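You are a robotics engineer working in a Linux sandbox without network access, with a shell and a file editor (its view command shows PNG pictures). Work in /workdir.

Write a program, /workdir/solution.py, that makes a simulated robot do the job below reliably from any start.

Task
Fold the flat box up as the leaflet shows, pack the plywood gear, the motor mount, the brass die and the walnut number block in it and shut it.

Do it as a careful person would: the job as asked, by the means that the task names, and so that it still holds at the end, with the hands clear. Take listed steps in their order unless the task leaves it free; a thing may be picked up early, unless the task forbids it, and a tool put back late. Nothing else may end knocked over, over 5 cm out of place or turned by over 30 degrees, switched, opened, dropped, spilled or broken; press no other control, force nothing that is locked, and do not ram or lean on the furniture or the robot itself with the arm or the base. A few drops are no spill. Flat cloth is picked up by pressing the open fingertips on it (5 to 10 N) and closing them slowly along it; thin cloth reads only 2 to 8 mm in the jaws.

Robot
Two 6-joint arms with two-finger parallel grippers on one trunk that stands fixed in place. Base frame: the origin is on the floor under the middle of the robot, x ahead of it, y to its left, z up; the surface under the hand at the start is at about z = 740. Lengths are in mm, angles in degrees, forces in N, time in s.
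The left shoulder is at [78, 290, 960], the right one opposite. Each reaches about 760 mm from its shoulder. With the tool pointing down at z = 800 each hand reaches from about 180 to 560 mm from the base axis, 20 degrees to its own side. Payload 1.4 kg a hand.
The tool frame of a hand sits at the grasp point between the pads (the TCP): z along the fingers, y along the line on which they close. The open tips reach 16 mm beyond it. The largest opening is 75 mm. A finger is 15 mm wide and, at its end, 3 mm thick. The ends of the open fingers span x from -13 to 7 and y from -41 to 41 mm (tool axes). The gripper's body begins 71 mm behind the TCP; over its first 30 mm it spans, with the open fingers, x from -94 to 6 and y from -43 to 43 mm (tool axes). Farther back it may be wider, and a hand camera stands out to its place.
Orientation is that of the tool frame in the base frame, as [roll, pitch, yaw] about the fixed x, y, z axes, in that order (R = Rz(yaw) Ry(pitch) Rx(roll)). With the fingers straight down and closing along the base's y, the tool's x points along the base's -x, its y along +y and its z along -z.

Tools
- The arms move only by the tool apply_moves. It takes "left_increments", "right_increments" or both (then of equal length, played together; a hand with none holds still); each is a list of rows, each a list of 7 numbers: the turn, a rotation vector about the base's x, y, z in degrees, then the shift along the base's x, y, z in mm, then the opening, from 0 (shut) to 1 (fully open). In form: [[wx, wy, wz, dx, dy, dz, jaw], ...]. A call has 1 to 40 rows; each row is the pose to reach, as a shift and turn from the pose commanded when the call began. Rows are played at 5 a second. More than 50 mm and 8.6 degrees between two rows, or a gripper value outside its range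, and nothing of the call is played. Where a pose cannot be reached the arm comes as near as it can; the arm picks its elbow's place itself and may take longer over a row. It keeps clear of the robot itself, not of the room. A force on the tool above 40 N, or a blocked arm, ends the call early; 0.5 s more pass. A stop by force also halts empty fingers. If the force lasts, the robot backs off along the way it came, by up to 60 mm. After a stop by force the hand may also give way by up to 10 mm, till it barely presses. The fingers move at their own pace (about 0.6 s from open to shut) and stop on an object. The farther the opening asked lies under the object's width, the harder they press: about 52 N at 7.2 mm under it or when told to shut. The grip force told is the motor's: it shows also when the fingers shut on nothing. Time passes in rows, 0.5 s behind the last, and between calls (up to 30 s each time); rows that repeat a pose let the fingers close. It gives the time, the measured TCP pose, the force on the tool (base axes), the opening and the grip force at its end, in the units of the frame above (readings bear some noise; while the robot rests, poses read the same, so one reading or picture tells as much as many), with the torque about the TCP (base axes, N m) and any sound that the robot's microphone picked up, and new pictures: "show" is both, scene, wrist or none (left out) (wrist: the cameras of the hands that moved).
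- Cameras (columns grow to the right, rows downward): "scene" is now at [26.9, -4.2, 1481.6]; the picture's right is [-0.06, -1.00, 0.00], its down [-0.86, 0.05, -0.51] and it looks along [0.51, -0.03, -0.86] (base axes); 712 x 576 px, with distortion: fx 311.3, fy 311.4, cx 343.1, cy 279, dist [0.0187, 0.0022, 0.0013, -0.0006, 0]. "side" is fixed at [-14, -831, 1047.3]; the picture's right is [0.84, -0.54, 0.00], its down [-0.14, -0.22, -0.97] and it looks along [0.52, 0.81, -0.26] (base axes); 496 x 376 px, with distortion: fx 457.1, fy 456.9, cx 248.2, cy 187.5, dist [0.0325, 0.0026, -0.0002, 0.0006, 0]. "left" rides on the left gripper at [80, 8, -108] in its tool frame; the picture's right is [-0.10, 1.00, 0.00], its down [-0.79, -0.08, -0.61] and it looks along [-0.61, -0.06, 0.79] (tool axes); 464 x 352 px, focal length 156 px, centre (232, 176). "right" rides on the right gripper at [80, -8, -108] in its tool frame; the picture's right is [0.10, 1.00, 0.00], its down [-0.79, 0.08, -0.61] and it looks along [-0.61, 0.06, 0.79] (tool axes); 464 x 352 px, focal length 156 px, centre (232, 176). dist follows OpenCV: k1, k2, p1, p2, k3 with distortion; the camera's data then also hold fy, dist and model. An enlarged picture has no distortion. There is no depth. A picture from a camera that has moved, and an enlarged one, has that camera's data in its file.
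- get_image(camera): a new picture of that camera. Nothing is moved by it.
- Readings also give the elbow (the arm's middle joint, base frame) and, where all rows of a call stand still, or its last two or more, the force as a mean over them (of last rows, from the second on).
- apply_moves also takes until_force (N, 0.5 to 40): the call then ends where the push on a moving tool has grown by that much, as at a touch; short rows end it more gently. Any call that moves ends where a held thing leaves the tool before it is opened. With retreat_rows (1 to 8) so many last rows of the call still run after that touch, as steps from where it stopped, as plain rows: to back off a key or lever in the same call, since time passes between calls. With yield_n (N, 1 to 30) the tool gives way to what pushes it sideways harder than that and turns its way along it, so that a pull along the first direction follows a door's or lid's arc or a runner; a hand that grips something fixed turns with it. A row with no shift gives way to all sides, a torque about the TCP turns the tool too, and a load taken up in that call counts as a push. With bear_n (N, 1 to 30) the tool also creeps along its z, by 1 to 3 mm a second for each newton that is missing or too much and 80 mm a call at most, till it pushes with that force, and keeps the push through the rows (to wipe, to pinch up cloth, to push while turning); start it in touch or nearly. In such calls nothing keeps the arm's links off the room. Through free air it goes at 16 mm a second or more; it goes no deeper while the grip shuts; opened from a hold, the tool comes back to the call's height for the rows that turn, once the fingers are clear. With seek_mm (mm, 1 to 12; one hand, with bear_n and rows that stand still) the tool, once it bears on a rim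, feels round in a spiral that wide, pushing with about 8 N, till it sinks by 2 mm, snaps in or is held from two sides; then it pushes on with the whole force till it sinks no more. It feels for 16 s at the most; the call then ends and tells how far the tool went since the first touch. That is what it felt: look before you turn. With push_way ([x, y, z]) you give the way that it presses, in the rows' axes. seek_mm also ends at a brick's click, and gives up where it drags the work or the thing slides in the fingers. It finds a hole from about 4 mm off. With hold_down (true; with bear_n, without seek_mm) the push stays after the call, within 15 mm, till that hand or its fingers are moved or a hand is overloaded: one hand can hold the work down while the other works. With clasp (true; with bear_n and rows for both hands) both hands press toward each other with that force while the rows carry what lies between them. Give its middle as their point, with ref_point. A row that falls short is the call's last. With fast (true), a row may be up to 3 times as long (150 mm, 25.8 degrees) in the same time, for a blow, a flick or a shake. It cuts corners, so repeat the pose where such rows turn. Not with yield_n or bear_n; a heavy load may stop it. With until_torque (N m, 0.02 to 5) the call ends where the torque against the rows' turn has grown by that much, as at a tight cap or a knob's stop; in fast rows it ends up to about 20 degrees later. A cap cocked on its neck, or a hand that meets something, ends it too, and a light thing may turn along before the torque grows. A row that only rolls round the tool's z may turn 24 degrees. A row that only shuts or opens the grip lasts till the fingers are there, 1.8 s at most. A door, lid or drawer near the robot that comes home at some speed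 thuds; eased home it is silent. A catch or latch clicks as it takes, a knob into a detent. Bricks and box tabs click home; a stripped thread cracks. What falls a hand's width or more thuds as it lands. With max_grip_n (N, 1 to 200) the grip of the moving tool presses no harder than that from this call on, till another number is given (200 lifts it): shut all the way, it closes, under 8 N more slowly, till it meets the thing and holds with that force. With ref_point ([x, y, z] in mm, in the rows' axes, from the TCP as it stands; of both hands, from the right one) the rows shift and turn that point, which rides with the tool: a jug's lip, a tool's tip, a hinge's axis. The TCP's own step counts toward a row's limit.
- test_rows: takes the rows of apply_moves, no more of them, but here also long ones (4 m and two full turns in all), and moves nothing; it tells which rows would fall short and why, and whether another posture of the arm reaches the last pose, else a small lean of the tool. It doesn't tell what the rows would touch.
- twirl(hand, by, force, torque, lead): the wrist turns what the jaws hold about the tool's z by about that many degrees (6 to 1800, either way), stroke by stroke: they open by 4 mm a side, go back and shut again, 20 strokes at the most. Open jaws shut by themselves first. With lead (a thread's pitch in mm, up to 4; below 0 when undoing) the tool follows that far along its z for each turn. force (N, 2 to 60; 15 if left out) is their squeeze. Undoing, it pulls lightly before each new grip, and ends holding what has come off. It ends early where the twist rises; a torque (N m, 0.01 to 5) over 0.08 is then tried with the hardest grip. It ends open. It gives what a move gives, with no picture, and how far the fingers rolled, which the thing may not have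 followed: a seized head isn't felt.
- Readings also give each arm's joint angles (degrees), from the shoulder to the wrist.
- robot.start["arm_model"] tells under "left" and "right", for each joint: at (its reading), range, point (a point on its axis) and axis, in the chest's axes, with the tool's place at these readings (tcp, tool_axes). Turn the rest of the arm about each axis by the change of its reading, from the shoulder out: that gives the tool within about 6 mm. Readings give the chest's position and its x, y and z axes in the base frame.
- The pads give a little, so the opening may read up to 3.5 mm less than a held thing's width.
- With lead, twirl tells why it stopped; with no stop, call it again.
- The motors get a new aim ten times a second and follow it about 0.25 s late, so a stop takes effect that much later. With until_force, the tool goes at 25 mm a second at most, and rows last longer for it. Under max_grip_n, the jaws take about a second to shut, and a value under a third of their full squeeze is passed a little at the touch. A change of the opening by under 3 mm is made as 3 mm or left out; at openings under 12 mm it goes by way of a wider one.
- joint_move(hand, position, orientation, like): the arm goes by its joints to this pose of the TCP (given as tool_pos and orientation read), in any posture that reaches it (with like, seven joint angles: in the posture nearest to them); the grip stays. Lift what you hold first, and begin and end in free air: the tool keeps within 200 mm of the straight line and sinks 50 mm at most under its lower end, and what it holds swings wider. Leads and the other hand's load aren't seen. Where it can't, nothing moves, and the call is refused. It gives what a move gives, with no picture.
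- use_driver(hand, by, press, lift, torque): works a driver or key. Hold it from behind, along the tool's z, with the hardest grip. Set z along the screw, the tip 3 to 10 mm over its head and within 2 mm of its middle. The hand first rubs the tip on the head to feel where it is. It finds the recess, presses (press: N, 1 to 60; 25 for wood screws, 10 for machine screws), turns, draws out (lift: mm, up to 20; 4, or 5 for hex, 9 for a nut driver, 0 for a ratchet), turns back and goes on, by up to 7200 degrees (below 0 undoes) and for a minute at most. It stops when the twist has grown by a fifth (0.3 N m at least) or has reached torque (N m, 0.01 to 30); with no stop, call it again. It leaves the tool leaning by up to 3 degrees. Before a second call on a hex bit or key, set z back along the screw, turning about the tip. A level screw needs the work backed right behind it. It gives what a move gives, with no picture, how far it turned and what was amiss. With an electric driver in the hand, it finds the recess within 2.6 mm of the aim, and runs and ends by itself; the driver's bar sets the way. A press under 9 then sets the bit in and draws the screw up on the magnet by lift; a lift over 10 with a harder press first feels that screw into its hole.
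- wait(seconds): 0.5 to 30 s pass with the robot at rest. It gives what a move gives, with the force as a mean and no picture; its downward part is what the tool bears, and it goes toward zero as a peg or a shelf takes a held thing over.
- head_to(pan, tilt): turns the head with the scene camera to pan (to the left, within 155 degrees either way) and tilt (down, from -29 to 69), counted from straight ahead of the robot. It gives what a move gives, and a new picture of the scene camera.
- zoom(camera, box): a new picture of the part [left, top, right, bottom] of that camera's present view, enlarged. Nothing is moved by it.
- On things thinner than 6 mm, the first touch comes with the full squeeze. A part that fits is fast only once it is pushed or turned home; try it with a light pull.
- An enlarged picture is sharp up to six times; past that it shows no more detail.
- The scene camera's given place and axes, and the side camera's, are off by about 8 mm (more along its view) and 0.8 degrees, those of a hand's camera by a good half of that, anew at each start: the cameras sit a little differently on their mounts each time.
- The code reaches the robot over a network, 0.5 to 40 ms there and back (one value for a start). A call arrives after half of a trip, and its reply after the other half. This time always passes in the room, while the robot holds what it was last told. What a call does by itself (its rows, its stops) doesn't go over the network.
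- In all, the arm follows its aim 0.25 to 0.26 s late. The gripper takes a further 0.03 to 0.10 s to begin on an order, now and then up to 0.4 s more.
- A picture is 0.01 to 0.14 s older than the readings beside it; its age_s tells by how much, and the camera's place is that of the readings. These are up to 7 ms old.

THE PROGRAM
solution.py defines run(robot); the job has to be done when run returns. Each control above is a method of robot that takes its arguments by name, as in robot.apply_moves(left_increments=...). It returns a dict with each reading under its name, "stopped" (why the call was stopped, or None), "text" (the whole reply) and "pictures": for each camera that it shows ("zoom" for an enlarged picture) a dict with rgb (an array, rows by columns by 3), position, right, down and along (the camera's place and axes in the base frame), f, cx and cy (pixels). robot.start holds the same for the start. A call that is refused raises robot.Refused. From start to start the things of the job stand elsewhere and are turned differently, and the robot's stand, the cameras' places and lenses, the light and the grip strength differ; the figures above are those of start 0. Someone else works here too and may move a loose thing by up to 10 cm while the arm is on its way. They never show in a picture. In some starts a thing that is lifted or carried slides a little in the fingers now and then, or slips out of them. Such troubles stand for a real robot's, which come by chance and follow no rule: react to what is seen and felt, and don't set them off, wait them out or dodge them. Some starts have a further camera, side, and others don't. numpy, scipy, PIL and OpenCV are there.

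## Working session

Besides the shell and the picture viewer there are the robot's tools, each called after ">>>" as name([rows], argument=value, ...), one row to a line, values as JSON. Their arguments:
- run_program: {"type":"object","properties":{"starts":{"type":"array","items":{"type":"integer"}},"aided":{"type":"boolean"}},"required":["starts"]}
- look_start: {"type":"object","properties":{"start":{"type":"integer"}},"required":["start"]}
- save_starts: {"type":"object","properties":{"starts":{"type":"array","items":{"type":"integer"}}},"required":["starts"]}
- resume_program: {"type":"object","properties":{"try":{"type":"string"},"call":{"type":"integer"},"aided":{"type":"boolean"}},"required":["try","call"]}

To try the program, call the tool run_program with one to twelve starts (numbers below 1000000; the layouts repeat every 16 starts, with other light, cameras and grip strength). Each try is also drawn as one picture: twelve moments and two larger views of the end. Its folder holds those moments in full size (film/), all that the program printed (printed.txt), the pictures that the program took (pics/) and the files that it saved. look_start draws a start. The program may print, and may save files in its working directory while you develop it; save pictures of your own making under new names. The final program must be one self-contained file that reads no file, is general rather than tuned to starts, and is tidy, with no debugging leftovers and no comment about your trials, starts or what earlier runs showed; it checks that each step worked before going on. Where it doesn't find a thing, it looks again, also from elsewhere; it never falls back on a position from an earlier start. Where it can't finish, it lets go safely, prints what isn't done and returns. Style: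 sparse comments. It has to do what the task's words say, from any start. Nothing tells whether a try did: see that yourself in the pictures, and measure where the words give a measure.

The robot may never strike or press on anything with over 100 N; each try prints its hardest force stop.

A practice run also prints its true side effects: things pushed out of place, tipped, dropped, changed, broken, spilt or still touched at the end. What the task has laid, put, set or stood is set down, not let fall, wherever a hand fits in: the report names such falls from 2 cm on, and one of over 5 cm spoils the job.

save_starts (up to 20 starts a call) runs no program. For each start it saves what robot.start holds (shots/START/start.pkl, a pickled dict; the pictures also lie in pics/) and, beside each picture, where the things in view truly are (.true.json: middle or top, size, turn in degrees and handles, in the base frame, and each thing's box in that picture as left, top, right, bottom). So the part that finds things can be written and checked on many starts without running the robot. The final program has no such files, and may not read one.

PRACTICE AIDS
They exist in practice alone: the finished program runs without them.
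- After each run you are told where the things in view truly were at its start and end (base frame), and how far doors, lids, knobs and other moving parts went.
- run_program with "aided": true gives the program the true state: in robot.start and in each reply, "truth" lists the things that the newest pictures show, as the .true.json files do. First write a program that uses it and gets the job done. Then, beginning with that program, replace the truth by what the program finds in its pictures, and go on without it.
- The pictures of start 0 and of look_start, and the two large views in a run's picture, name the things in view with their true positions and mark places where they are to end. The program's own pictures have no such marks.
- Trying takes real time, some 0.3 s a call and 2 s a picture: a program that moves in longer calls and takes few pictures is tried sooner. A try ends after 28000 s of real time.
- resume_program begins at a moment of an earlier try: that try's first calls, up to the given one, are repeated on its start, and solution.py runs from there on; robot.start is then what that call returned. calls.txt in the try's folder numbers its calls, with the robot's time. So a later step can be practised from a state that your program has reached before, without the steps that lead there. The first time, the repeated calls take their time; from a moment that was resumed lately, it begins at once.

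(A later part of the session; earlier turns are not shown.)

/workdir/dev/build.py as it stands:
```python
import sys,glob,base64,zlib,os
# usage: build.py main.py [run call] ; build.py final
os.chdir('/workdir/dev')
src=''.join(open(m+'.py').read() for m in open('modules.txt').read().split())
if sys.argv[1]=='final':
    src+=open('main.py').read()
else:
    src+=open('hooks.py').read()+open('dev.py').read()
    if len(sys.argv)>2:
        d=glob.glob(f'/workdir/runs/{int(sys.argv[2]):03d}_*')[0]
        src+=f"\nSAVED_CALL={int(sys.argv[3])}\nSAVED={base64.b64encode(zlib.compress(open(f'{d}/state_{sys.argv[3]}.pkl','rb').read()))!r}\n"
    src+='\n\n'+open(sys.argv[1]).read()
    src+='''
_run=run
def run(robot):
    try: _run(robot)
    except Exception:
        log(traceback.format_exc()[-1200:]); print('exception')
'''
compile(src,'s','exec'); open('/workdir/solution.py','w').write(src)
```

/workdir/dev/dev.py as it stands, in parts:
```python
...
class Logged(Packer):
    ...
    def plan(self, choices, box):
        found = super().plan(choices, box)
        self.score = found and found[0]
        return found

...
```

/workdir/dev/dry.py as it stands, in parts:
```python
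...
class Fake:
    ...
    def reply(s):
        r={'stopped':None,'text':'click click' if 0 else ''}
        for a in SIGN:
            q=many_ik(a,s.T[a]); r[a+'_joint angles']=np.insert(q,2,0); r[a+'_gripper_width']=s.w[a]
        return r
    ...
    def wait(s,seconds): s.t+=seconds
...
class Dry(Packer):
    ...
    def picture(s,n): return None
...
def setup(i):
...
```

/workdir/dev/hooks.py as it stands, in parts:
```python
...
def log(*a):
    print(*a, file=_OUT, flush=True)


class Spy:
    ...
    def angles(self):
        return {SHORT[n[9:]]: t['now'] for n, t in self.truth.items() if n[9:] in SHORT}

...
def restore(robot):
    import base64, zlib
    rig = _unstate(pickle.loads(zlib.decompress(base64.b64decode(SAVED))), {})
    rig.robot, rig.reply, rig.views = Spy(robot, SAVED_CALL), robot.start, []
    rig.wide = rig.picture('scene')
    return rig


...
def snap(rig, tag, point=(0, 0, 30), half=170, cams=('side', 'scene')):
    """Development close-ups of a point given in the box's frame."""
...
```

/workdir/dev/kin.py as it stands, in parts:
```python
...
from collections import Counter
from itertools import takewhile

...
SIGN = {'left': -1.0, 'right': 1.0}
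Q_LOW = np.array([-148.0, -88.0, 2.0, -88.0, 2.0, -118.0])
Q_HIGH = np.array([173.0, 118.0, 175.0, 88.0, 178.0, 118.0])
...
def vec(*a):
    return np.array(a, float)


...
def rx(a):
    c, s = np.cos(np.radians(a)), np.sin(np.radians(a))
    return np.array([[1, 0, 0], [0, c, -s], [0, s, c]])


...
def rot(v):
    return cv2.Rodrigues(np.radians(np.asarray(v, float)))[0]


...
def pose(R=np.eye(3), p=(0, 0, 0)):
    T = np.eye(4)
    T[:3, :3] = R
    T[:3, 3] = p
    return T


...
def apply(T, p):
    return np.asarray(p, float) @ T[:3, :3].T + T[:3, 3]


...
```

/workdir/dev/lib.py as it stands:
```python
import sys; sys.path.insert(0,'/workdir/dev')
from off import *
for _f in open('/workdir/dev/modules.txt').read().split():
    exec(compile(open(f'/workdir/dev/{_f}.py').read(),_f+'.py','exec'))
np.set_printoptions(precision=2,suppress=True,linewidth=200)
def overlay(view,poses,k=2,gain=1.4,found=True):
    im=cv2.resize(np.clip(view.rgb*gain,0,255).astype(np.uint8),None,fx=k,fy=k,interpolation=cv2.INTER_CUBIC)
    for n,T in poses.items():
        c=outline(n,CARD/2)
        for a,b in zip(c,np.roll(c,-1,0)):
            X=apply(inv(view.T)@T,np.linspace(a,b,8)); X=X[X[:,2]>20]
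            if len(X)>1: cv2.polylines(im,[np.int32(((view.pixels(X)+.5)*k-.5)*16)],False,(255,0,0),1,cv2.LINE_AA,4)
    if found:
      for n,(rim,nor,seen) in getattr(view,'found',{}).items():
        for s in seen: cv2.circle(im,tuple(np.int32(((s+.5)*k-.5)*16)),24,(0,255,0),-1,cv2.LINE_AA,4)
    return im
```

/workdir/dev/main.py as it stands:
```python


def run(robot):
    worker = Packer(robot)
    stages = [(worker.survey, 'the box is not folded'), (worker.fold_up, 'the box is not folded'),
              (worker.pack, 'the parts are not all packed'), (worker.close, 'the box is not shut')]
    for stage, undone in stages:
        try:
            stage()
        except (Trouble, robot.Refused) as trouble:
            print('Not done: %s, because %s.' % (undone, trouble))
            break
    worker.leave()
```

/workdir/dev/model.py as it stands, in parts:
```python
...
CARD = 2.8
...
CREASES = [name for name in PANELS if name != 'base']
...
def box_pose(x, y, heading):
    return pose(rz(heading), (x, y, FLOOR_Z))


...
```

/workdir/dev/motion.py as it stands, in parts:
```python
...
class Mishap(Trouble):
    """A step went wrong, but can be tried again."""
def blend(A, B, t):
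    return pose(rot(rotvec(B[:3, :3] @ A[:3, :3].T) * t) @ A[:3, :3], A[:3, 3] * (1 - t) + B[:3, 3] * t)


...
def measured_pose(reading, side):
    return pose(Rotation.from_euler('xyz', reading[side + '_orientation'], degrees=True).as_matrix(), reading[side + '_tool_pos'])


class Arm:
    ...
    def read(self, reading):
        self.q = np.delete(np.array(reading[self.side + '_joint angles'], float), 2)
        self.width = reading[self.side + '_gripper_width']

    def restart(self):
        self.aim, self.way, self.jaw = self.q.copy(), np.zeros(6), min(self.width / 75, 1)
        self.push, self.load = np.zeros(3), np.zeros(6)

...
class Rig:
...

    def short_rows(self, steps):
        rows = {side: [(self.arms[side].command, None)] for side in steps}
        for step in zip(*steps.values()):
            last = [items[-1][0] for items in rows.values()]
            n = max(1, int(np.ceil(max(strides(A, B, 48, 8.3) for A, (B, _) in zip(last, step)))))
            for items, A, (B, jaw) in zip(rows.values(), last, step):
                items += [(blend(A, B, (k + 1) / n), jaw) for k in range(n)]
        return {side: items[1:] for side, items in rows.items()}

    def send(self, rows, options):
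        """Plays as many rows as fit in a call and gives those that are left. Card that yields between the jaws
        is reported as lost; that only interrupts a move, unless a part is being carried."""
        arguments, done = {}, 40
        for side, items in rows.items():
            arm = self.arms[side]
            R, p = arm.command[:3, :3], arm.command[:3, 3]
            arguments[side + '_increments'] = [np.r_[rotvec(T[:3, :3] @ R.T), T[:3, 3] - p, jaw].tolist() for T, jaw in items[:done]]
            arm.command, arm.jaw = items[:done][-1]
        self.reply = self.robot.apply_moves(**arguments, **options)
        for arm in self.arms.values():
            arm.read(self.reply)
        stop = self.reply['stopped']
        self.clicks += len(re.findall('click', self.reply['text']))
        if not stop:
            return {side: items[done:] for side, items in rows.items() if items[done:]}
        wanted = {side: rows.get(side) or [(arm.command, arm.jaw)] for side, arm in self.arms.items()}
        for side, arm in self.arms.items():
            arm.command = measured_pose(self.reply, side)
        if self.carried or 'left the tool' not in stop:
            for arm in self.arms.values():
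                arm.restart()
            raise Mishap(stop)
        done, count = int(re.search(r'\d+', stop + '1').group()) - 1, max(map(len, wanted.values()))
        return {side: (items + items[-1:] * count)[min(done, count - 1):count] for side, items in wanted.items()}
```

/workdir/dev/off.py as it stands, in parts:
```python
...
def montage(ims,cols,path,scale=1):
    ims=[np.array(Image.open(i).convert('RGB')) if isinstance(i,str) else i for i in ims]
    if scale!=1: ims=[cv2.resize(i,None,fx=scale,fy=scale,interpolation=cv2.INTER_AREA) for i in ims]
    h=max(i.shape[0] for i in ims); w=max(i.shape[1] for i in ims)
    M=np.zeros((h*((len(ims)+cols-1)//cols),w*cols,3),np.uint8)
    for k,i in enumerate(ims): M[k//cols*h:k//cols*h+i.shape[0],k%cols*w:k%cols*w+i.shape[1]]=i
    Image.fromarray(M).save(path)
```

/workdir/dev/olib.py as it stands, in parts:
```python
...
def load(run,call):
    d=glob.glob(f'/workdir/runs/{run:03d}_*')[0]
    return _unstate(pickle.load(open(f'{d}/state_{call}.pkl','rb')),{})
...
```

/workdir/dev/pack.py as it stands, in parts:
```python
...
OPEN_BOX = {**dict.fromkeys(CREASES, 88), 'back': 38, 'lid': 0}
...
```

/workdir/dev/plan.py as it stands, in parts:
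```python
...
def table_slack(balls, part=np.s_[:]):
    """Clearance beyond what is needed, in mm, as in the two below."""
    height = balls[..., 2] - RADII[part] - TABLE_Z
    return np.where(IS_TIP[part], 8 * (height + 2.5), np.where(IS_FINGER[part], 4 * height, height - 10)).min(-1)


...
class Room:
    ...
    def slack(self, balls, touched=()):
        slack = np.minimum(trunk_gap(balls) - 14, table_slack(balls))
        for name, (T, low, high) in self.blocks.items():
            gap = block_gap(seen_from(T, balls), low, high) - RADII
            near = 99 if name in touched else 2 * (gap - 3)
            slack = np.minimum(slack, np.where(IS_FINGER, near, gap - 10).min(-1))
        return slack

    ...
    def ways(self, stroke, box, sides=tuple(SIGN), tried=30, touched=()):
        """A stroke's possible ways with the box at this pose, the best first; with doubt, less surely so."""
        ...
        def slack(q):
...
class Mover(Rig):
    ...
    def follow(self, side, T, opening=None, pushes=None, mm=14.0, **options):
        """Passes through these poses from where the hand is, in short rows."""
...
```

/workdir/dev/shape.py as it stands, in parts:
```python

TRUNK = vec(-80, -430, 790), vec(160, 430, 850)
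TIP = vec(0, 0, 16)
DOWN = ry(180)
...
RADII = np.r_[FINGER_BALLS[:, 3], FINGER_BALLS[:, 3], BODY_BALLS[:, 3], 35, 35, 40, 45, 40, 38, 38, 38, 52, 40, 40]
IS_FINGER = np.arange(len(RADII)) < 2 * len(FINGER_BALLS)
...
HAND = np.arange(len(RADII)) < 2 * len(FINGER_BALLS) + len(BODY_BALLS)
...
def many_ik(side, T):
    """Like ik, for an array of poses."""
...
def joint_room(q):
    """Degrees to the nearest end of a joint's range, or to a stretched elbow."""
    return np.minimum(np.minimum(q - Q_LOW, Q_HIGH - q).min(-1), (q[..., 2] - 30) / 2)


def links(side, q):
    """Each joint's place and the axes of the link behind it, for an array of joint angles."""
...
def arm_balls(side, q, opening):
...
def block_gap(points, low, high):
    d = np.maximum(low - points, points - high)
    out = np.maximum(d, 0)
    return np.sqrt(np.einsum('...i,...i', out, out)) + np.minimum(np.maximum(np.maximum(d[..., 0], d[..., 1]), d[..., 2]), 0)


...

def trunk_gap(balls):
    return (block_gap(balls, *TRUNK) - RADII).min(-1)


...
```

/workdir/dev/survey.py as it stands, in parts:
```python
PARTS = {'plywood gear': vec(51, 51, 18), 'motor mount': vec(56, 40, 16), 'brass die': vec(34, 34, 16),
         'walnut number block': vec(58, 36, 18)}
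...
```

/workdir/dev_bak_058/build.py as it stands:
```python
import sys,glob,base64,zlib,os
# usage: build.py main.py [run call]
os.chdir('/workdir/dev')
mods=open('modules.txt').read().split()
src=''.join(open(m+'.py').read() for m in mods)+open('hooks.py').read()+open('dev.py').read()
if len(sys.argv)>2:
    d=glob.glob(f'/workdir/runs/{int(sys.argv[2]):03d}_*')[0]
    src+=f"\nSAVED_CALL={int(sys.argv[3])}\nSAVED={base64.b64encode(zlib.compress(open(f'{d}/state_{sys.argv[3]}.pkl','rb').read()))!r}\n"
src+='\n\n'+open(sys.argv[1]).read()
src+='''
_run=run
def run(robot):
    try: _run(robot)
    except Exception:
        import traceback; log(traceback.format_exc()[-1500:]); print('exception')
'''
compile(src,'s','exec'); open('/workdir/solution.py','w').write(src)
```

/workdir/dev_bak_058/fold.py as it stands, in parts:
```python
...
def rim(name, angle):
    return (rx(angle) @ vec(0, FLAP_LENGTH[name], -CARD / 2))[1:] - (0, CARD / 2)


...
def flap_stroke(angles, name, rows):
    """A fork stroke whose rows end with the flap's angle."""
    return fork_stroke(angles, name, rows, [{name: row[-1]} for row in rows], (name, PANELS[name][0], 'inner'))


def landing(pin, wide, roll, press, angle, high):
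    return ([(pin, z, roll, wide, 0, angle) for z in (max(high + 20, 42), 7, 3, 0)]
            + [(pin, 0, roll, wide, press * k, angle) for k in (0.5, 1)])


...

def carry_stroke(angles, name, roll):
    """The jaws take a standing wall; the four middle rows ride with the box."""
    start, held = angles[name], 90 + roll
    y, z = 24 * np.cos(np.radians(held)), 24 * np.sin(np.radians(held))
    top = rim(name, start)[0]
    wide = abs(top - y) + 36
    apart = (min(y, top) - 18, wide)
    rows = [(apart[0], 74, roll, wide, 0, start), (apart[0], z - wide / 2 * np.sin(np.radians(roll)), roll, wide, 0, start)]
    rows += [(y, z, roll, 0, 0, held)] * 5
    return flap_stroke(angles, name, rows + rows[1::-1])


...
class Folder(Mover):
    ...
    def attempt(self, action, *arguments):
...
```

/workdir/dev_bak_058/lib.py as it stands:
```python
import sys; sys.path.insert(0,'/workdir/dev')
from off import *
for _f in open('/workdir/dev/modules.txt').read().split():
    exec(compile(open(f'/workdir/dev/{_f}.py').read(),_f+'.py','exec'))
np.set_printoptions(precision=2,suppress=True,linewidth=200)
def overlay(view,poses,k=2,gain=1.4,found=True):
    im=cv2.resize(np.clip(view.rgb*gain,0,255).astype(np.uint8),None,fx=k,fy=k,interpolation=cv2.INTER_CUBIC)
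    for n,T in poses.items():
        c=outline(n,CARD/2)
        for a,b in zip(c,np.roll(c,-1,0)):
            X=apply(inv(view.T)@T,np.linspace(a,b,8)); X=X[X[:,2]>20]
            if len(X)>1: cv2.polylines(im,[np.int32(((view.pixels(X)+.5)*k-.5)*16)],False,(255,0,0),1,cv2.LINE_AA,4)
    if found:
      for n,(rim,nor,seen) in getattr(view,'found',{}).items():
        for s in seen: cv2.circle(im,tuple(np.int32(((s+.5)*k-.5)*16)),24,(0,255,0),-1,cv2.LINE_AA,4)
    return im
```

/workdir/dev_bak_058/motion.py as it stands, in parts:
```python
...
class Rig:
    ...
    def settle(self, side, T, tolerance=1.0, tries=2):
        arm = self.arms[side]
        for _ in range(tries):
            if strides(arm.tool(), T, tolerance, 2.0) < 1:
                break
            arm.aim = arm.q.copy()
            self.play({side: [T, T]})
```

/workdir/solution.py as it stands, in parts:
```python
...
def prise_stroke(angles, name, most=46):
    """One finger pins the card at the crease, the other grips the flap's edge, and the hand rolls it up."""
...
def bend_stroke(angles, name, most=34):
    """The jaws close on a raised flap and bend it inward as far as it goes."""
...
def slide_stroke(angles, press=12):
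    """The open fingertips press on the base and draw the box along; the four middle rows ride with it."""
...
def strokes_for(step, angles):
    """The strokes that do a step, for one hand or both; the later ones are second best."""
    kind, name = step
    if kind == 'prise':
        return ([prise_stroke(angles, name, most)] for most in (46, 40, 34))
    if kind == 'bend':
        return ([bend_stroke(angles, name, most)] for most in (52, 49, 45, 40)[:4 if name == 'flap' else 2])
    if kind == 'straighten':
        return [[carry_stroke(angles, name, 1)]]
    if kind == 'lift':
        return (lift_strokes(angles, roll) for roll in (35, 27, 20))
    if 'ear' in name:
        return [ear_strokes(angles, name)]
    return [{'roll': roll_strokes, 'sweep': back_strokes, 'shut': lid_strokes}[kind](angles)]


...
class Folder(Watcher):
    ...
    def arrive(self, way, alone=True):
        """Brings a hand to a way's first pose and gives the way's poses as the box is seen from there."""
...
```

```bash
cd /workdir/runs; pkill -f dry.py; cut -c1-260 060_start22/log.txt | grep -v '^\(left_\|right_\|t:\|chest\|head\|$\)' | head -70
```

```text
      >> 6 right hand : row 9 (row 9: the arm would meet the robot's body; short by 8.0 mm and 3.0 degrees)
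lag [-12.7   1.6  -3.1  -5.   -3.2 -28.8] q [ 83.3 -19.2 145.7  58.3 113.7 -14.3]
      >> 7 right hand : row 1 (row 1: the arm would meet the robot's body; short by 5.0 mm and 4.0 degrees)
again [-15.6   2.   -3.6  -6.8  -3.8 -40. ]
after jm [-0.1 -0.1  0.1 -0.1  0.  -0.1] 0.8000000000000007
      >> 11 right hand : row 1 (row 1: the arm would meet the robot's body; short by 6.0 mm and 6.0 degrees)
lag [  62.8  -38.6   62.1  -10.1    7.2 -108.4] q [118.7  -2.3 138.8  62.1 124.2 -19.5]
      >> 12 right hand : row 1 (row 1: the arm would meet the robot's body; short by 26.0 mm and 7.0 degrees)
again [  81.2  -42.1   79.9  -12.     9.1 -130.3]
after jm [-0.  -0.1  0.  -0.1 -0.  -0.1] 0.8000000000000043
      >> 14 right hand : row 2 (row 2: the arm would meet the robot's body; short by 13.0 mm and 10.0 degrees)
lag [  92.8   22.5   -5.7   -5.6    8.3 -107.5] q [117.7  -2.  138.7  62.2 124.1 -14.6]
      >> 15 right hand : row 1 (row 1: the arm would meet the robot's body; short by 9.0 mm and 8.0 degrees)
again [ 109.5   26.3   -6.3   -5.4    9.5 -121.4]
after jm [ 0.1 -0.   0.   0.   0.  -0.1] 0.7000000000000028
      >> 17 right hand : row 1 (row 1: the arm would meet the robot's body; short by 22.0 mm and 7.0 degrees)
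      >> 18 right hand : row 1 (row 1: the arm would meet the robot's body; short by 7.0 mm and 4.0 degrees)
lag [  98.5  -12.2   10.4   30.8   14.1 -130.9] q [117.3  -2.  138.7  62.4 124.1 -14.4]
      >> 19 right hand : row 2 (row 2: the arm would meet the robot's body; short by 3.0 mm and 1.0 degrees)
again [ 104.1  -22.1   19.7   40.6   18.8 -123.8]
after jm [-0.1 -0.   0.   0.   0.4  0.3] 0.8000000000000043
      >> 28 right hand : row 8 (row 8: the arm would meet the robot's body; short by 6.0 mm and 3.0 degrees)
lag [-27.2  18.   -2.5 -19.7 -32.2 -56. ] q [ 51.2 -25.2 149.4  40.3  95.9 -20.2]
again [-29.   16.8  -2.2 -20.9 -33.  -56.9]
after jm [-0.1  0.   0.  -0.   0.1 -0. ] 0.7999999999999972
      >> 31 right hand : row 1 (row 1: the arm would meet the robot's body; short by 7.0 mm and 6.0 degrees)
lag [-38.  -18.8  17.8 -14.3 -40.  -91.8] q [ 52.1 -27.9 149.9  41.3  98.5 -18. ]
      >> 32 right hand : row 1 (row 1: the arm would meet the robot's body; short by 11.0 mm and 4.0 degrees)
again [-40.9 -20.1  18.9 -15.4 -43.4 -95.9]
refused it found no way there; nothing moved
      >> 34 right hand : row 6 (row 6: the arm would meet the robot's body; short by 2.0 mm and 3.0 degrees)
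lag [-56.8 -23.   29.2 -21.6  -4.  -44.9] q [ 68.5  -6.8 144.1  54.7 105.  -32.4]
      >> 35 right hand : row 1 (row 1: the arm would meet the robot's body; short by 17.0 mm and 3.0 degrees)
again [-60.5 -24.2  31.5 -23.   -4.9 -49.9]
refused it found no way there; nothing moved
      >> 37 right hand : row 19 (row 19: joint 6 at its end ; short by 1.0 mm and 4.0 degrees)
lag [-79.8 -24.1  18.8 -25.4  -5.2 -53.2] q [  67.1  -39.9  167.8   37.   124.8 -115. ]
      >> 38 right hand : row 1 (row 1: the arm would meet the robot's body; short by 9.0 mm and 2.0 degrees)
again [-84.  -28.8  20.6 -28.   -4.1 -57.7]
after jm [-0.2 -0.1  0.  -0.1  0.  -0.1] 0.7999999999999972
      >> 42 right hand : row 21 (row 21: the arm would meet the robot's body; short by 28.0 mm and 5.0 degrees)
lag [ 11.5   8.7 -14.7 -14.2   2.4  29.7] q [-92.3 -10.3 136.2  69.   70.6  11.1]
      >> 43 right hand : row 1 (row 1: the arm would meet the robot's body; short by 9.0 mm and 4.0 degrees)
again [  9.9   9.2 -15.9 -14.5   2.2  32.2]
after jm [ 0.  -0.  -0.   0.   0.   0.1] 0.7999999999999972
      >> 55 left hand : row 31 (row 31: the arm would meet the robot's body; short by 11.0 mm and 3.0 degrees)
      >> 55 the left forearm leant on something, up to 5 N
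lag [-6.2 -2.8  1.   4.2 -8.6  5.9] q [ 97.5  39.2  81.2  50.4 116.5 -66.7]
      >> 56 left hand : row 1 (row 1: the arm would meet the robot's body; short by 6.0 mm and 2.0 degrees)
again [-7.  -3.   1.   4.4 -9.2  6.3]
after jm [-0.  -0.  -0.1  0.1  0.1  0.1] 0.8000000000000114
      >> 61 left hand : row 8 (row 8: the arm would meet the robot's body; short by 8.0 mm and 7.0 degrees)
      >> 61 the left forearm leant on something, up to 7 N
lag [ -15.8  -22.1   29.   -36.1  -29.  -100.6] q [ 97.7  -0.5 135.1  11.  117.7 -17.9]
      >> 62 left hand : row 1 (row 1: the arm would meet the robot's body; short by 7.0 mm and 4.0 degrees)
      >> 62 the left forearm leant on something, up to 5 N
again [ -17.2  -24.7   32.6  -40.6  -32.2 -112.1]
      >> 63 the left forearm leant on something, up to 5 N
after jm [-0.1  0.   0.  -0.1 -0.1 -0.1] 0.700000000000017
      >> 73 right hand : row 25 (row 25: the arm would meet the other arm; short by 10.0 mm and 7.0 degrees)
lag [-10.3  -2.    2.9  -2.1  -3.4  13.3] q [ 28.5  19.6 116.7  57.5 102.1 -10.1]
again [-10.   -1.7   1.8  -1.7  -3.2  13. ]
after jm [ 0.  -0.1 -0.1  0.  -0.  -0. ] 0.8000000000000114
      >> 77 right hand : row 2 (row 2: the arm would meet the robot's body; short by 3.0 mm and 1.0 degrees)
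lag [-125.5   19.6  -11.6   34.   -68.1  -51.6] q [-35.2 -11.  134.9  66.2  55.8 -27.5]
      >> 78 right hand : row 1 (row 1: the arm would meet the robot's body; short by 21.0 mm and 6.0 degrees)
again [-132.    20.7  -12.3   35.7  -71.5  -50.3]
after jm [-0.1  0.1 -0.1  0.  -0.  -0.1] 0.6999999999999886
      >> 81 right hand : row 24 (row 24: the arm would meet the robot's body; short by 9.0 mm and 7.0 degrees)
lag [-22.6  -2.3 -13.1  13.3 -28.6 -62.3] q [ 99.   -6.9 128.8  72.8  98.4  28.6]
```

```bash
cd /workdir/dev; cat >> lib.py <<'EOF'
def rundir(run,start=''):
    return sorted(glob.glob(f'/workdir/runs/{int(run):03d}_start{start}*'))[0]
def records(d):
    out=[]
    with open(d+'/rec.pkl','rb') as f:
        while True:
            try: out.append(pickle.load(f))
            except EOFError: return out
EOF
cat > t2.py <<'EOF'
from lib import *
np.set_printoptions(precision=0)
R=records(rundir(60))
for r in R:
    if r[0]=='call' and 'out of reach' in r[4]['text']:
        _,n,name,k,rep,before=r
        side='left' if 'left_increments' in k else 'right'
        m=re.search(r'row (\d+): ([^;]*);',rep['text']); i=int(m.group(1))-1
        if i<2: continue
        row=np.array(k[side+'_increments'][i]); C=before[side]; T=pose(rot(row[:3])@C[:3,:3],C[:3,3]+row[3:6]); q=many_ik(side,T)
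        b=arm_balls(side,q,75*row[6]); sh,el,pi,wr,*_=links(side,q)
        qm=np.delete(rep[side+'_joint angles'],2)
        print(n,side,m.group(2)[-18:],q,qm,'trunk %.0f'%trunk_gap(b),'cam',b[HAND][-1],'wrist',wr,'elbow',el,'pitch',pi,rep['stopped'])
EOF
python3 t2.py; python3 -c "
from off import *
montage(['/workdir/start0/pics/000_side.png',np.array(Image.open('/workdir/runs/060_start22/film.png').convert('RGB').resize((1200,900)))],2,'/tmp/a.png')"
```

```text
6 right t the robot's body [ 86. -20. 147.  60. 115.  -7.] [ 83. -19. 146.  58. 114. -14.] trunk 28 cam [  97. -285. 1015.] wrist [  70. -148. 1036.] elbow [  55. -371. 1208.] pitch [  71. -140. 1109.] None
28 right t the robot's body [ 54. -27. 150.  43. 100. -14.] [ 51. -25. 149.  40.  96. -20.] trunk 21 cam [ 117. -290.  968.] wrist [ 152. -174. 1040.] elbow [   1. -381. 1195.] pitch [ 141. -189. 1111.] None
34 right t the robot's body [ 96.  -6. 129.  58. 129.  34.] [ 68.  -7. 144.  55. 105. -32.] trunk 55 cam [  21. -187.  983.] wrist [  36.  -73. 1064.] elbow [  61. -307. 1223.] pitch [  35.  -71. 1137.] None
37 right s at the shoulder) [145. -13. 146.  63. 129. -51.] [  67.  -40.  168.   37.  125. -115.] trunk 47 cam [  53. -160. 1070.] wrist [ -70. -207. 1022.] elbow [  92. -323. 1217.] pitch [ -87. -195. 1093.] None
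42 right t the robot's body [-96. -13. 141.  73.  69.   3.] [-92. -10. 136.  69.  71.  11.] trunk 51 cam [  81. -329. 1052.] wrist [  44. -464. 1046.] elbow [  64. -261. 1217.] pitch [  42. -490. 1115.] None
55 left t the robot's body [ 99.  41.  80.  48. 120. -69.] [ 98.  39.  81.  50. 116. -67.] trunk 21 cam [ 124. -114. 1022.] wrist [ -14. -141. 1010.] elbow [  28.  109. 1159.] pitch [ -11. -128. 1083.] None
61 left t the robot's body [100.   3. 131.  16. 121.  -7.] [ 98.  -0. 135.  11. 118. -18.] trunk 28 cam [ 65. 104. 940.] wrist [   9.   16. 1034.] elbow [  54.  268. 1224.] pitch [  16.   53. 1098.] None
73 right meet the other arm [ 32.  21. 115.  59. 104. -15.] [ 28.  20. 117.  58. 102. -10.] trunk 111 cam [ 232. -245.  996.] wrist [ 321. -136. 1001.] elbow [ 156. -240. 1207.] pitch [ 337. -126. 1072.] None
81 right t the robot's body [103.  -6. 131.  70. 103.  38.] [ 99.  -7. 129.  73.  98.  29.] trunk 40 cam [ -26. -227. 1024.] wrist [  15.  -97. 1059.] elbow [  62. -307. 1223.] pitch [  10.  -78. 1130.] None
84 right meet the other arm [ 51.   8. 111.  67. 120.  94.] [ 54.   5. 113.  70. 118.  90.] trunk 99 cam [176. -16. 975.] wrist [ 246.  -73. 1082.] elbow [  96. -256. 1221.] pitch [ 250.  -68. 1156.] None
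87 right t the robot's body [ 53. -35. 146.  37. 123.   5.] [ 53. -31. 142.  40. 122.  13.] trunk 96 cam [ 117. -253.  973.] wrist [ 156. -174. 1082.] elbow [ -19. -404. 1177.] pitch [ 133. -205. 1145.] None
98 right t the robot's body [  99.   27.  100.   61.  137. -101.] [  98.   25.  101.   60.  135. -100.] trunk 56 cam [ 121.  110. 1083.] wrist [   4.   58. 1025.] elbow [  39. -162. 1195.] pitch [   3.   68. 1098.] None
114 left t the robot's body [ 99.  21. 108.  57. 127. -65.] [ 95.  18. 111.  53. 121. -65.] trunk 48 cam [ 141.    1. 1064.] wrist [  10.  -31. 1026.] elbow [  43.  187. 1207.] pitch [   9.  -39. 1099.] None
```

View /tmp/a.png

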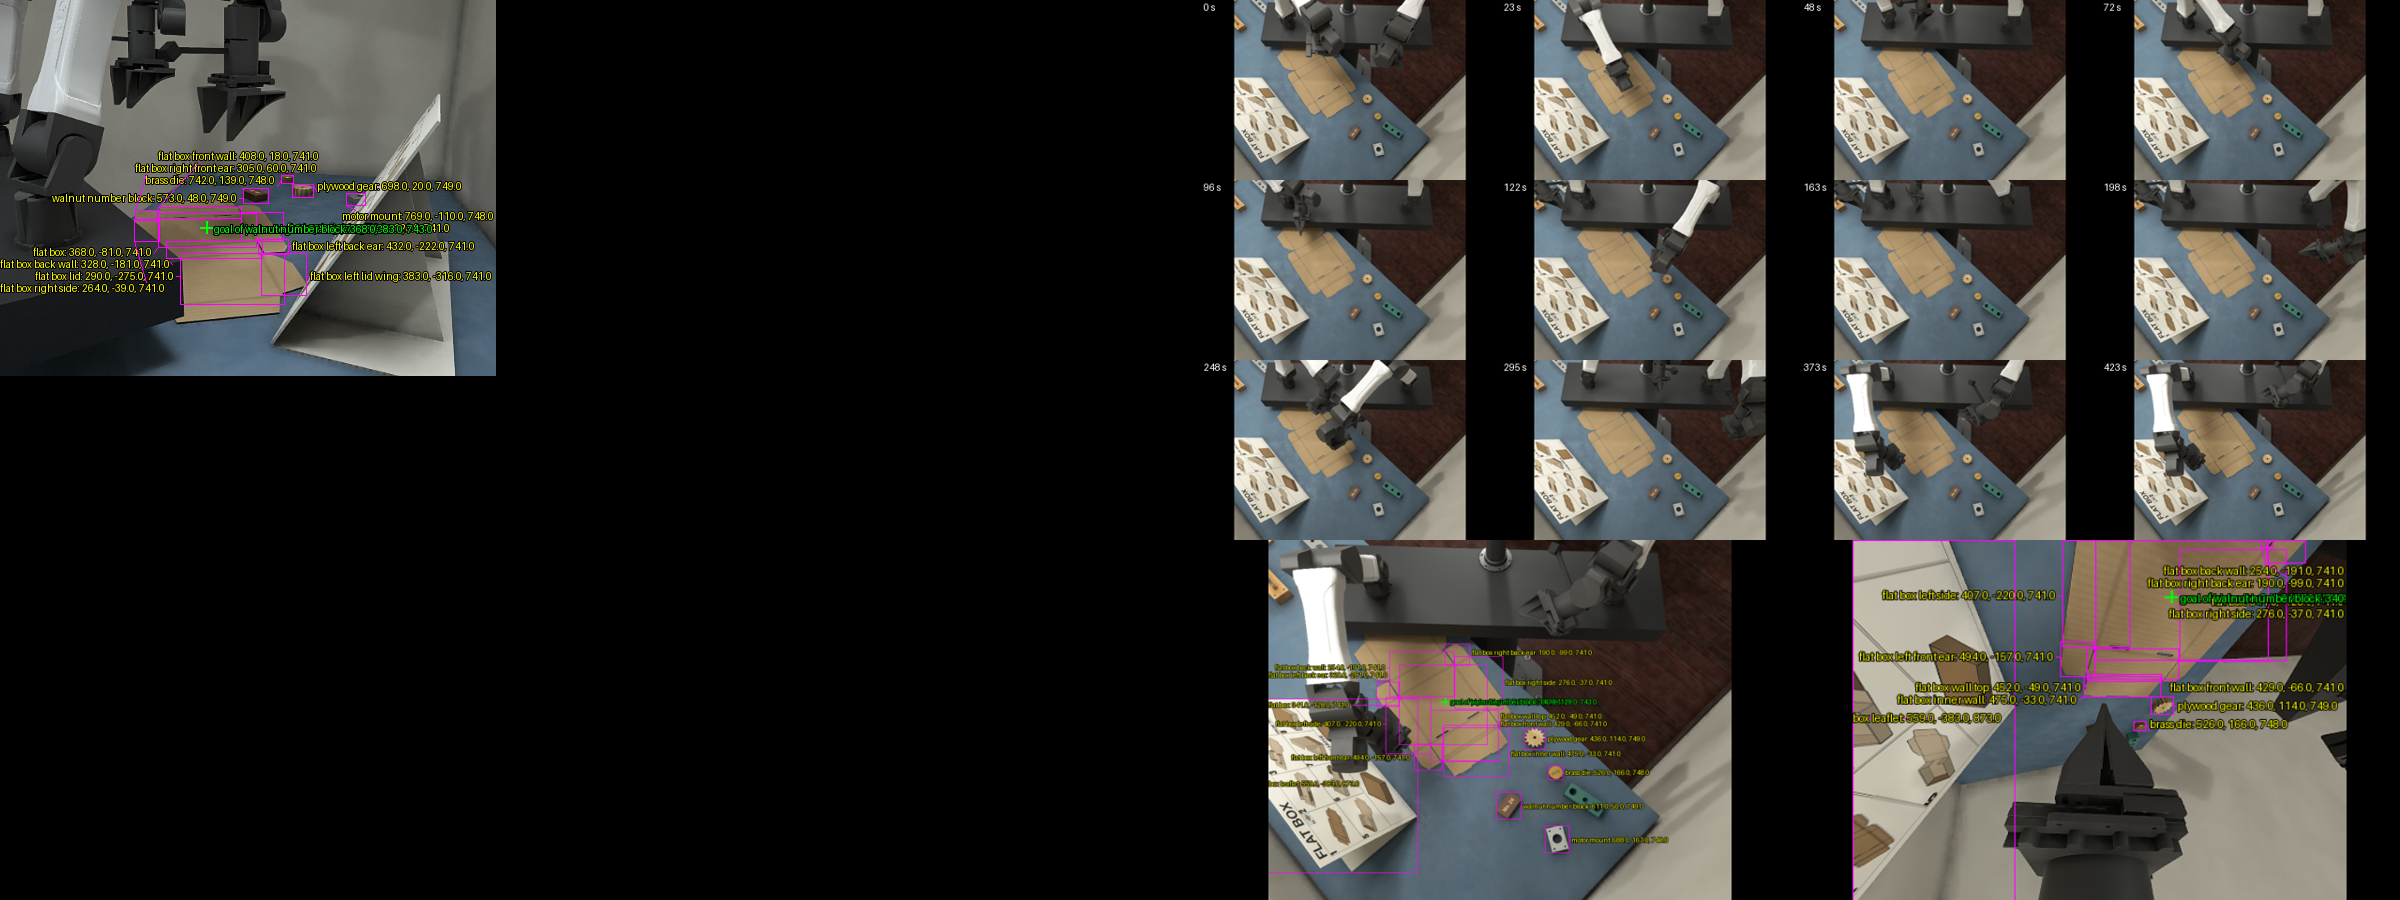

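```bash
cd /workdir/dev; cat > t2.py <<'EOF'
from lib import *
np.set_printoptions(precision=1)
R=[r for r in records(rundir(60)) if r[0]=='call']
for _,n,name,k,rep,before in R:
    if n in (6,7,8,28,29,30,73,74,75,84,85,86,55,56):
        side='left' if 'left_increments' in k or k.get('hand')=='left' else 'right'
        rows=k.get(side+'_increments')
        print(n,name,len(rows or []),np.array(rows[-1]) if rows else '',np.delete(rep[side+'_joint angles'],2),rep['t'],[l for l in rep['text'].split('\n') if not l.startswith(('t:','left_','right_','chest','head'))])
        m=re.search(r'row (\d+): ([^;]*);',rep['text'])
        if m:
            i=int(m.group(1))-1
            for j in range(max(i-1,0),i+1):
                row=np.array(rows[j]); C=before[side]; print('     row',j+1,many_ik(side,pose(rot(row[:3])@C[:3,:3],C[:3,3]+row[3:6])))
EOF
python3 t2.py
```

```text
6 apply_moves 13 [  15.2   -1.8  -32.8 -186.2  -66.2   -2.1    0. ] [ 83.3 -19.2 145.7  58.3 113.7 -14.3] 29.8 ["right hand out of reach, approached as far as the arm can: row 9 (row 9: the arm would meet the robot's body; short by 8.0 mm and 3.0 degrees)", "right joints allow a turn about the tool's z of: [0.0, -70.0]"]
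     row 8 [ 82.9 -20.1 146.4  58.9 114.6 -14.6]
     row 9 [ 86.2 -20.3 147.   60.  115.1  -7.3]
7 apply_moves 3 [ 3.8 -2.4 -7.3 -8.4 -4.9 -2.   0. ] [ 83.3 -19.2 145.7  58.3 113.8 -13.6] 30.5 ["right hand out of reach, approached as far as the arm can: row 1 (row 1: the arm would meet the robot's body; short by 5.0 mm and 4.0 degrees)", "right joints allow a turn about the tool's z of: [0.0, -70.0]"]
     row 1 [ 97.4 -21.  149.1  64.1 117.3  20.4]
8 joint_move 0  [ 83.2 -19.2 145.8  58.2 113.8 -13.7] 31.3 []
28 apply_moves 16 [ 25.4  -7.1 -77.8 -96.5 -58.9  34.4   0. ] [ 51.2 -25.2 149.4  40.3  95.9 -20.2] 85.6 ["right hand out of reach, approached as far as the arm can: row 8 (row 8: the arm would meet the robot's body; short by 6.0 mm and 3.0 degrees)", "right joints allow a turn about the tool's z of: [0.0, -100.0]"]
     row 7 [ 50.4 -24.8 150.   40.6  95.4 -21.3]
     row 8 [ 53.9 -27.1 150.2  43.   99.5 -14.1]
29 apply_moves 2 [-0.2 -3.   0.7  2.8 -5.1  5.5  0. ] [ 51.8 -28.2 149.9  41.3  98.5 -19.6] 86.5 ["right joints allow a turn about the tool's z of: [0.0, -100.0]"]
30 joint_move 0  [ 51.7 -28.2 149.9  41.3  98.5 -19.7] 87.3 []
55 apply_moves 33 [  10.   -89.  -143.1 -237.8 -188.7  -28.5    0. ] [ 97.5  39.2  81.2  50.4 116.5 -66.7] 163.4 ["left hand out of reach, approached as far as the arm can: row 31 (row 31: the arm would meet the robot's body; short by 11.0 mm and 3.0 degrees)", "left joints allow a turn about the tool's z of: [0.0, 0.0]", 'the left forearm leant on something, up to 5 N']
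     row 30 [ 95.2  40.1  80.2  50.6 115.5 -65.9]
     row 31 [ 99.5  41.1  80.2  48.4 120.3 -69.2]
56 apply_moves 2 [ 0.  -1.3 -1.2 -4.8 -1.9  0.7  0. ] [ 97.5  39.3  81.2  50.2 117.1 -67.1] 164.1 ["left hand out of reach, approached as far as the arm can: row 1 (row 1: the arm would meet the robot's body; short by 6.0 mm and 2.0 degrees)", "left joints allow a turn about the tool's z of: [0.0, 0.0]"]
     row 1 [104.5  42.3  80.2  45.8 126.3 -73.4]
73 apply_moves 29 [ 19.9  21.2 152.8  50.1  99.4  71.4   0. ] [ 28.5  19.6 116.7  57.5 102.1 -10.1] 221.7 ['right hand out of reach, approached as far as the arm can: row 25 (row 25: the arm would meet the other arm; short by 10.0 mm and 7.0 degrees)', "right joints allow a turn about the tool's z of: [130.0, 0.0]"]
     row 24 [ 29.9  20.5 115.7  58.3 103.1 -12.4]
     row 25 [ 32.1  20.8 115.2  58.7 103.7 -15.1]
74 apply_moves 2 [ 0.1  0.9  1.  -2.2 -3.8 -1.5  0. ] [ 28.4  19.6 116.7  57.5 102.1 -11.9] 222.6 ["right joints allow a turn about the tool's z of: [140.0, -110.0]"]
75 joint_move 0  [ 28.4  19.5 116.7  57.5 102.1 -11.9] 223.4 []
84 apply_moves 24 [  34.4  -51.  -128.8  329.5   39.9  -21.1    0. ] [ 53.8   5.3 113.   69.5 117.6  90.2] 247.3 ['right hand out of reach, approached as far as the arm can: row 17 (row 17: the arm would meet the other arm; short by 18.0 mm and 6.0 degrees)', "right joints allow a turn about the tool's z of: [20.0, 0.0]"]
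     row 16 [ 52.6   6.5 111.6  68.4 118.8  91.6]
     row 17 [ 50.6   8.  110.8  66.6 119.6  94.3]
85 apply_moves 2 [-0.3  0.8  1.8 -3.6  4.  -3.7  0. ] [ 53.9   5.6 113.   68.7 117.7  90.3] 248.2 ["right joints allow a turn about the tool's z of: [20.0, 0.0]"]
86 joint_move 0  [ 53.9   5.5 113.   68.9 117.6  90.4] 249.0 []
```

```bash
cd /workdir/dev; python3 - <<'EOF'
s=open('kin.py').read()
print(s.count('TRUNK'))
s=open('shape.py').read()
s=s.replace('''TRUNK = vec(-80, -430, 790), vec(160, 430, 850)
''','''TRUNK, NECK = (vec(-80, -430, 790), vec(160, 430, 850)), (vec(-90, -40, 850), vec(-5, 40, 1600))
ARM_BASE = vec(5, 245, 850), vec(115, 355, 1010)
''')
s=s.replace('''def trunk_gap(balls):
    return (block_gap(balls, *TRUNK) - RADII).min(-1)
''','''def body_gap(balls):
    """How far an arm is from the robot's fixed parts, and its hand from its own upper arm."""
    fixed = np.minimum(block_gap(balls, *TRUNK), block_gap(balls, *NECK)) - RADII
    bases = block_gap(np.abs(balls[..., :-3, :]), *ARM_BASE) - RADII[:-3]
    bulky = HAND & ~IS_FINGER
    upper = np.linalg.norm(balls[..., bulky, None, :] - balls[..., None, -3:, :], axis=-1) - RADII[bulky, None] - RADII[-3:]
    return np.minimum(np.minimum(fixed.min(-1), bases.min(-1)), upper.min((-1, -2)))
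''')
open('shape.py','w').write(s)
s=open('plan.py').read().replace('trunk_gap','body_gap')
open('plan.py','w').write(s)
s=open('motion.py').read()
a=s.index("        if not stop:\n")
s=s[:a]+'''        if not stop and 'out of reach' in self.reply['text']:
            for side in rows:
                self.settle(side)
            raise Mishap('a pose is out of reach')
'''+s[a:]
s=s.replace('''    def short_rows(self''','''    def settle(self, side):
        """Makes the pose that a hand has got to its commanded one."""
        arm = self.arms[side]
        arm.command = measured_pose(self.reply, side)
        with suppress(self.robot.Refused):
            self.robot.joint_move(hand=side, position=self.reply[side + '_tool_pos'], orientation=self.reply[side + '_orientation'])
        arm.restart()

    def short_rows(self''')
open('motion.py','w').write(s)
s=open('kin.py').read().replace("from itertools","from contextlib import suppress\nfrom itertools")
open('kin.py','w').write(s)
EOF
cat > t2.py <<'EOF'
from dry import *
np.set_printoptions(precision=0)
w=setup(7)
for n in PARTS: w.room.blocks.pop(n)
def why(stroke,box,top=4):
    for side in SIGN:
        q=many_ik(side,box@stroke.T); room=2*(joint_room(q).min(1)-5)
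        balls=arm_balls(side,q,stroke.opening)
        bg=body_gap(balls).min(1)-14; tb=table_slack(balls).min(1); sl=w.room.slack(balls).min(1)
        tot=np.minimum(np.minimum(room,sl),stroke.slack)
        for i in np.argsort(-tot+stroke.cost/2)[:top]:
            m=np.minimum(q[i]-Q_LOW,Q_HIGH-q[i]); st,j=np.unravel_index(m.argmin(),m.shape)
            print('  ',side,i,'tot %.0f joint %.0f (j%d step %d) stroke %.0f body %.0f table %.0f room %.0f cost %.0f'%(tot[i],room[i],j+1,st,stroke.slack[i],bg[i],tb[i],sl[i],stroke.cost[i]),q[i,st],'tip',apply(stroke.T[i,st],TIP))
A=dict.fromkeys(CREASES,0.)
for box in (box_pose(400,-60,80),box_pose(360,-100,86)):
    print('bend side+'); why(bend_stroke({**A,'side+':35},'side+',52),box,2)
    print('prise side+'); why(prise_stroke({**A},'side+',46),box,2)
    B={**A,**OPEN_BOX,'back':0,'wing+':35,'wing-':0,'flap':80}
    print('bend wing+'); why(bend_stroke(B,'wing+',52),box,2)
    print('prise wing+'); why(prise_stroke({**B,'wing+':0},'wing+',46),box,2)
    print('prise top'); why(prise_stroke({**A,'side+':83,'side-':83},'top',46),box,2)
EOF
python3 t2.py
```

```text
0
bend side+
   left 2 tot -47 joint -47 (j4 step 16) stroke 8 body 49 table 12 room 12 cost 9 [ 44.  93.  14. 106.  42. -59.] tip [-55.  70.   8.]
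   left 8 tot -50 joint -50 (j4 step 16) stroke 8 body 49 table 12 room 12 cost 9 [ 41.  94.  14. 108.  44. -62.] tip [-28.  70.   8.]
   right 3 tot 8 joint 8 (j4 step 16) stroke 8 body 57 table 8 room 8 cost 9 [ 22.  68.  68.  79.  43. -61.] tip [-27.  70.   8.]
   right 9 tot 6 joint 6 (j4 step 16) stroke 8 body 61 table 8 room 8 cost 8 [ 25.  71.  61.  80.  42. -58.] tip [ 0. 70.  8.]
prise side+
   left 44 tot -6 joint -6 (j6 step 0) stroke 12 body 75 table 12 room 8 cost 9 [ 34.  24. 130.  13.  70. 116.] tip [ 55. 110.  44.]
   left 43 tot -16 joint -16 (j4 step 17) stroke 18 body 72 table 18 room 18 cost 5 [ 31.  71.  59.  91.  64. 106.] tip [ 55. 100.  23.]
   right 20 tot 19 joint 39 (j4 step 17) stroke 19 body 56 table 19 room 19 cost 8 [ 29.  56.  83.  63.  43. -51.] tip [ 0. 99. 24.]
   right 10 tot 19 joint 39 (j4 step 17) stroke 19 body 51 table 19 room 19 cost 9 [ 26.  54.  88.  64.  44. -55.] tip [-27.  99.  24.]
bend wing+
   left 12 tot -68 joint -68 (j6 step 0) stroke 10 body 26 table 14 room 14 cost 1 [ 67.  81.  14.  83.  93. 147.] tip [-198.   94.   42.]
   left 9 tot -69 joint -69 (j6 step 0) stroke 10 body 22 table 9 room 9 cost 0 [ 68.  81.  14.  83.  93. 148.] tip [-211.   94.   42.]
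   right 10 tot 3 joint 3 (j4 step 16) stroke 8 body 37 table 8 room 8 cost 9 [ -0.  61.  86.  81.  59. -83.] tip [-198.   66.    8.]
   right 7 tot 3 joint 3 (j4 step 16) stroke 8 body 35 table 8 room 8 cost 8 [ -2.  61.  87.  82.  60. -85.] tip [-211.   66.    8.]
prise wing+
   left 11 tot -26 joint -26 (j4 step 22) stroke 5 body -4 table 10 room -4 cost 8 [ 59.  89.  14.  88.  40. -36.] tip [-237.   97.   26.]
   left 4 tot -26 joint -26 (j4 step 22) stroke 13 body -9 table 7 room -9 cost 9 [ 60.  89.  14.  87.  40. -35.] tip [-250.   97.   26.]
   right 13 tot 20 joint 21 (j4 step 17) stroke 20 body 31 table 20 room 20 cost 4 [  3.  50. 101.  73.  69. -80.] tip [-224.   93.   20.]
   right 6 tot 20 joint 21 (j4 step 17) stroke 20 body 29 table 20 room 20 cost 4 [  1.  50. 102.  73.  70. -82.] tip [-237.   93.   20.]
prise top
bend side+
   left 2 tot -26 joint -26 (j4 step 16) stroke 8 body 19 table 11 room 11 cost 9 [ 49.  93.  14.  95.  37. -44.] tip [-55.  70.   8.]
   left 8 tot -29 joint -29 (j4 step 16) stroke 8 body 21 table 10 room 10 cost 9 [ 47.  93.  14.  98.  38. -47.] tip [-28.  70.   8.]
   right 9 tot 8 joint 13 (j4 step 16) stroke 8 body 22 table 8 room 8 cost 8 [ 23.  63.  79.  76.  46. -67.] tip [ 0. 70.  8.]
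   right 3 tot 8 joint 13 (j4 step 16) stroke 8 body 20 table 8 room 8 cost 9 [ 20.  62.  83.  77.  49. -71.] tip [-27.  70.   8.]
prise side+
   left 49 tot 19 joint 19 (j4 step 17) stroke 19 body 21 table 19 room 19 cost 9 [ 43.  66.  63.  74.  43. -51.] tip [55. 99. 24.]
   left 39 tot 14 joint 14 (j4 step 17) stroke 19 body 19 table 19 room 19 cost 9 [ 45.  70.  54.  75.  42. -47.] tip [27. 99. 24.]
   right 21 tot 17 joint 23 (j4 step 17) stroke 17 body 17 table 17 room 17 cost 4 [ 31.  55.  88.  72.  55. -61.] tip [  0. 100.  23.]
   right 31 tot 17 joint 21 (j4 step 17) stroke 17 body 19 table 17 room 17 cost 5 [ 34.  57.  82.  73.  53. -57.] tip [ 28. 100.  23.]
bend wing+
   left 12 tot -88 joint -88 (j6 step 0) stroke 10 body 6 table -6 room -6 cost 1 [ 71.  82.  14.  83.  93. 157.] tip [-198.   94.   42.]
   left 9 tot -89 joint -89 (j6 step 0) stroke 10 body 2 table -12 room -12 cost 0 [ 72.  82.  14.  83.  93. 158.] tip [-211.   94.   42.]
   right 1 tot 4 joint 4 (j4 step 16) stroke 10 body 17 table 10 room 10 cost 1 [ -2.  60.  91.  81.  88. -89.] tip [-250.   67.    7.]
   right 3 tot 4 joint 4 (j4 step 16) stroke 10 body 18 table 10 room 10 cost 0 [  0.  60.  91.  81.  87. -87.] tip [-237.   67.    7.]
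prise wing+
   left 22 tot -26 joint -26 (j4 step 22) stroke 15 body -24 table -25 room -25 cost 4 [ 63.  89.  14.  93.  45. -33.] tip [-211.   98.   25.]
   left 26 tot -26 joint -26 (j4 step 22) stroke 19 body -22 table -19 room -22 cost 5 [ 62.  89.  14.  93.  45. -34.] tip [-198.   98.   25.]
   right 25 tot 16 joint 23 (j4 step 17) stroke 18 body 16 table 18 room 16 cost 1 [  8.  49. 105.  72.  82. -82.] tip [-198.   94.   20.]
   right 20 tot 15 joint 23 (j4 step 17) stroke 18 body 15 table 18 room 15 cost 0 [  5.  49. 105.  71.  83. -83.] tip [-211.   94.   20.]
prise top
```

```bash
cd /workdir/dev; python3 - <<'EOF'
s=open('strokes.py').read()
s=s.replace('''def carry_stroke(''','''def overbend_stroke(angles, name, most):
    """Where the hand can't roll far: one finger pins the card well inside, and the other's tip presses a steep flap over."""
    start = angles[name]
    edge = rim(name, start)
    pin = max(edge[0] - 68, -48)
    rows = landing(pin, 75, -2, 20, start, edge[1])
    for angle in np.linspace(start, 150, 11):
        roll = np.interp(angle, (start, 110), (-2, most))
        to_edge = (rx(-roll) @ vec(0, *(rim(name, angle) - (pin, 0))))[1]
        to_face = (CARD - pin * np.sin(np.radians(angle))) / np.sin(np.radians(angle - roll))
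        rows.append((pin, 0, roll, max(to_edge, to_face) - 2, 20, angle))
    rows += [rows[-1], (pin, 0, most * 0.75, 55, 10, 100), (pin, 0, most * 0.3, 72, 6, 85), (pin, 8, 4, 72, 0, 85), (pin, 68, 4, 72, 0, 85)]
    return flap_stroke(angles, name, rows)


def carry_stroke(''')
open('strokes.py','w').write(s)
s=open('fold.py').read()
s=s.replace('''        return ([bend_stroke(angles, name, most)] for most in (52, 49, 45, 40)[:4 if name == 'flap' else 2])
''','''        lesser = overbend_stroke if angles[name] > 54 else bend_stroke
        return ([make(angles, name, most)] for make, most in ((bend_stroke, 52), (bend_stroke, 49), (lesser, 32), (lesser, 24)))
''')
open('fold.py','w').write(s)
EOF
cat > e2.py <<'EOF'
def run(robot):
    w = restore(robot)
    for make, most in ((bend_stroke, 26), (overbend_stroke, 28)):
        w.steps, w.began = Counter(w.tries), 0
        found = w.plan([[make(w.belief.angles(), 'side-', most)]], w.belief.box())
        way = found[1]
        def action(way):
            T = w.arrive(way)
            w.follow(way.side, T[:-4], way.opening[:-4], way.pushes[:-4], max_grip_n=200)
            w.picture('scene'); log(w.robot.angles()['side-'], w.arms[way.side].width, way.opening[-5], w.reply[way.side + '_grip_force'])
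            w.robot.wait(seconds=8)
            snap(w, 'held', (0, -86, 20), 120)
            w.follow(way.side, T[-4:], way.opening[-4:], way.pushes[-4:])
        w.attempt(action, {'side-': (70, 10)}, way)
    w.steps = Counter(w.tries)
    goal = box_pose(380, -60, 80)
    for i in range(2):
        way = w.room.ways(slide_stroke(w.belief.angles()), np.array([blend(w.belief.box(), goal, t) for t in (0, 0, 0, 0.25, 0.5, 0.75, 1, 1, 1)]))[0]
        def carry(way, goal):
            w.carry(way, goal); log('reached', w.belief['box'])
        w.attempt(carry, {}, way, goal)
        goal = box_pose(360, -20, 50)
EOF
ls /workdir/runs/059_start24/state*; python3 - <<'EOF'
s=open('/workdir/dev/build.py').read()
s=s.replace("d=glob.glob(f'/workdir/runs/{int(sys.argv[2]):03d}_*')[0]","d=glob.glob(f'/workdir/runs/{sys.argv[2]}*')[0]")
open('/workdir/dev/build.py','w').write(s)
EOF
python3 build.py e2.py 059_start24 81
```

```text
/workdir/runs/059_start24/state_47.pkl
/workdir/runs/059_start24/state_54.pkl
/workdir/runs/059_start24/state_57.pkl
/workdir/runs/059_start24/state_63.pkl
/workdir/runs/059_start24/state_65.pkl
/workdir/runs/059_start24/state_71.pkl
/workdir/runs/059_start24/state_73.pkl
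/workdir/runs/059_start24/state_79.pkl
/workdir/runs/059_start24/state_81.pkl
/workdir/runs/059_start24/state_82.pkl
```

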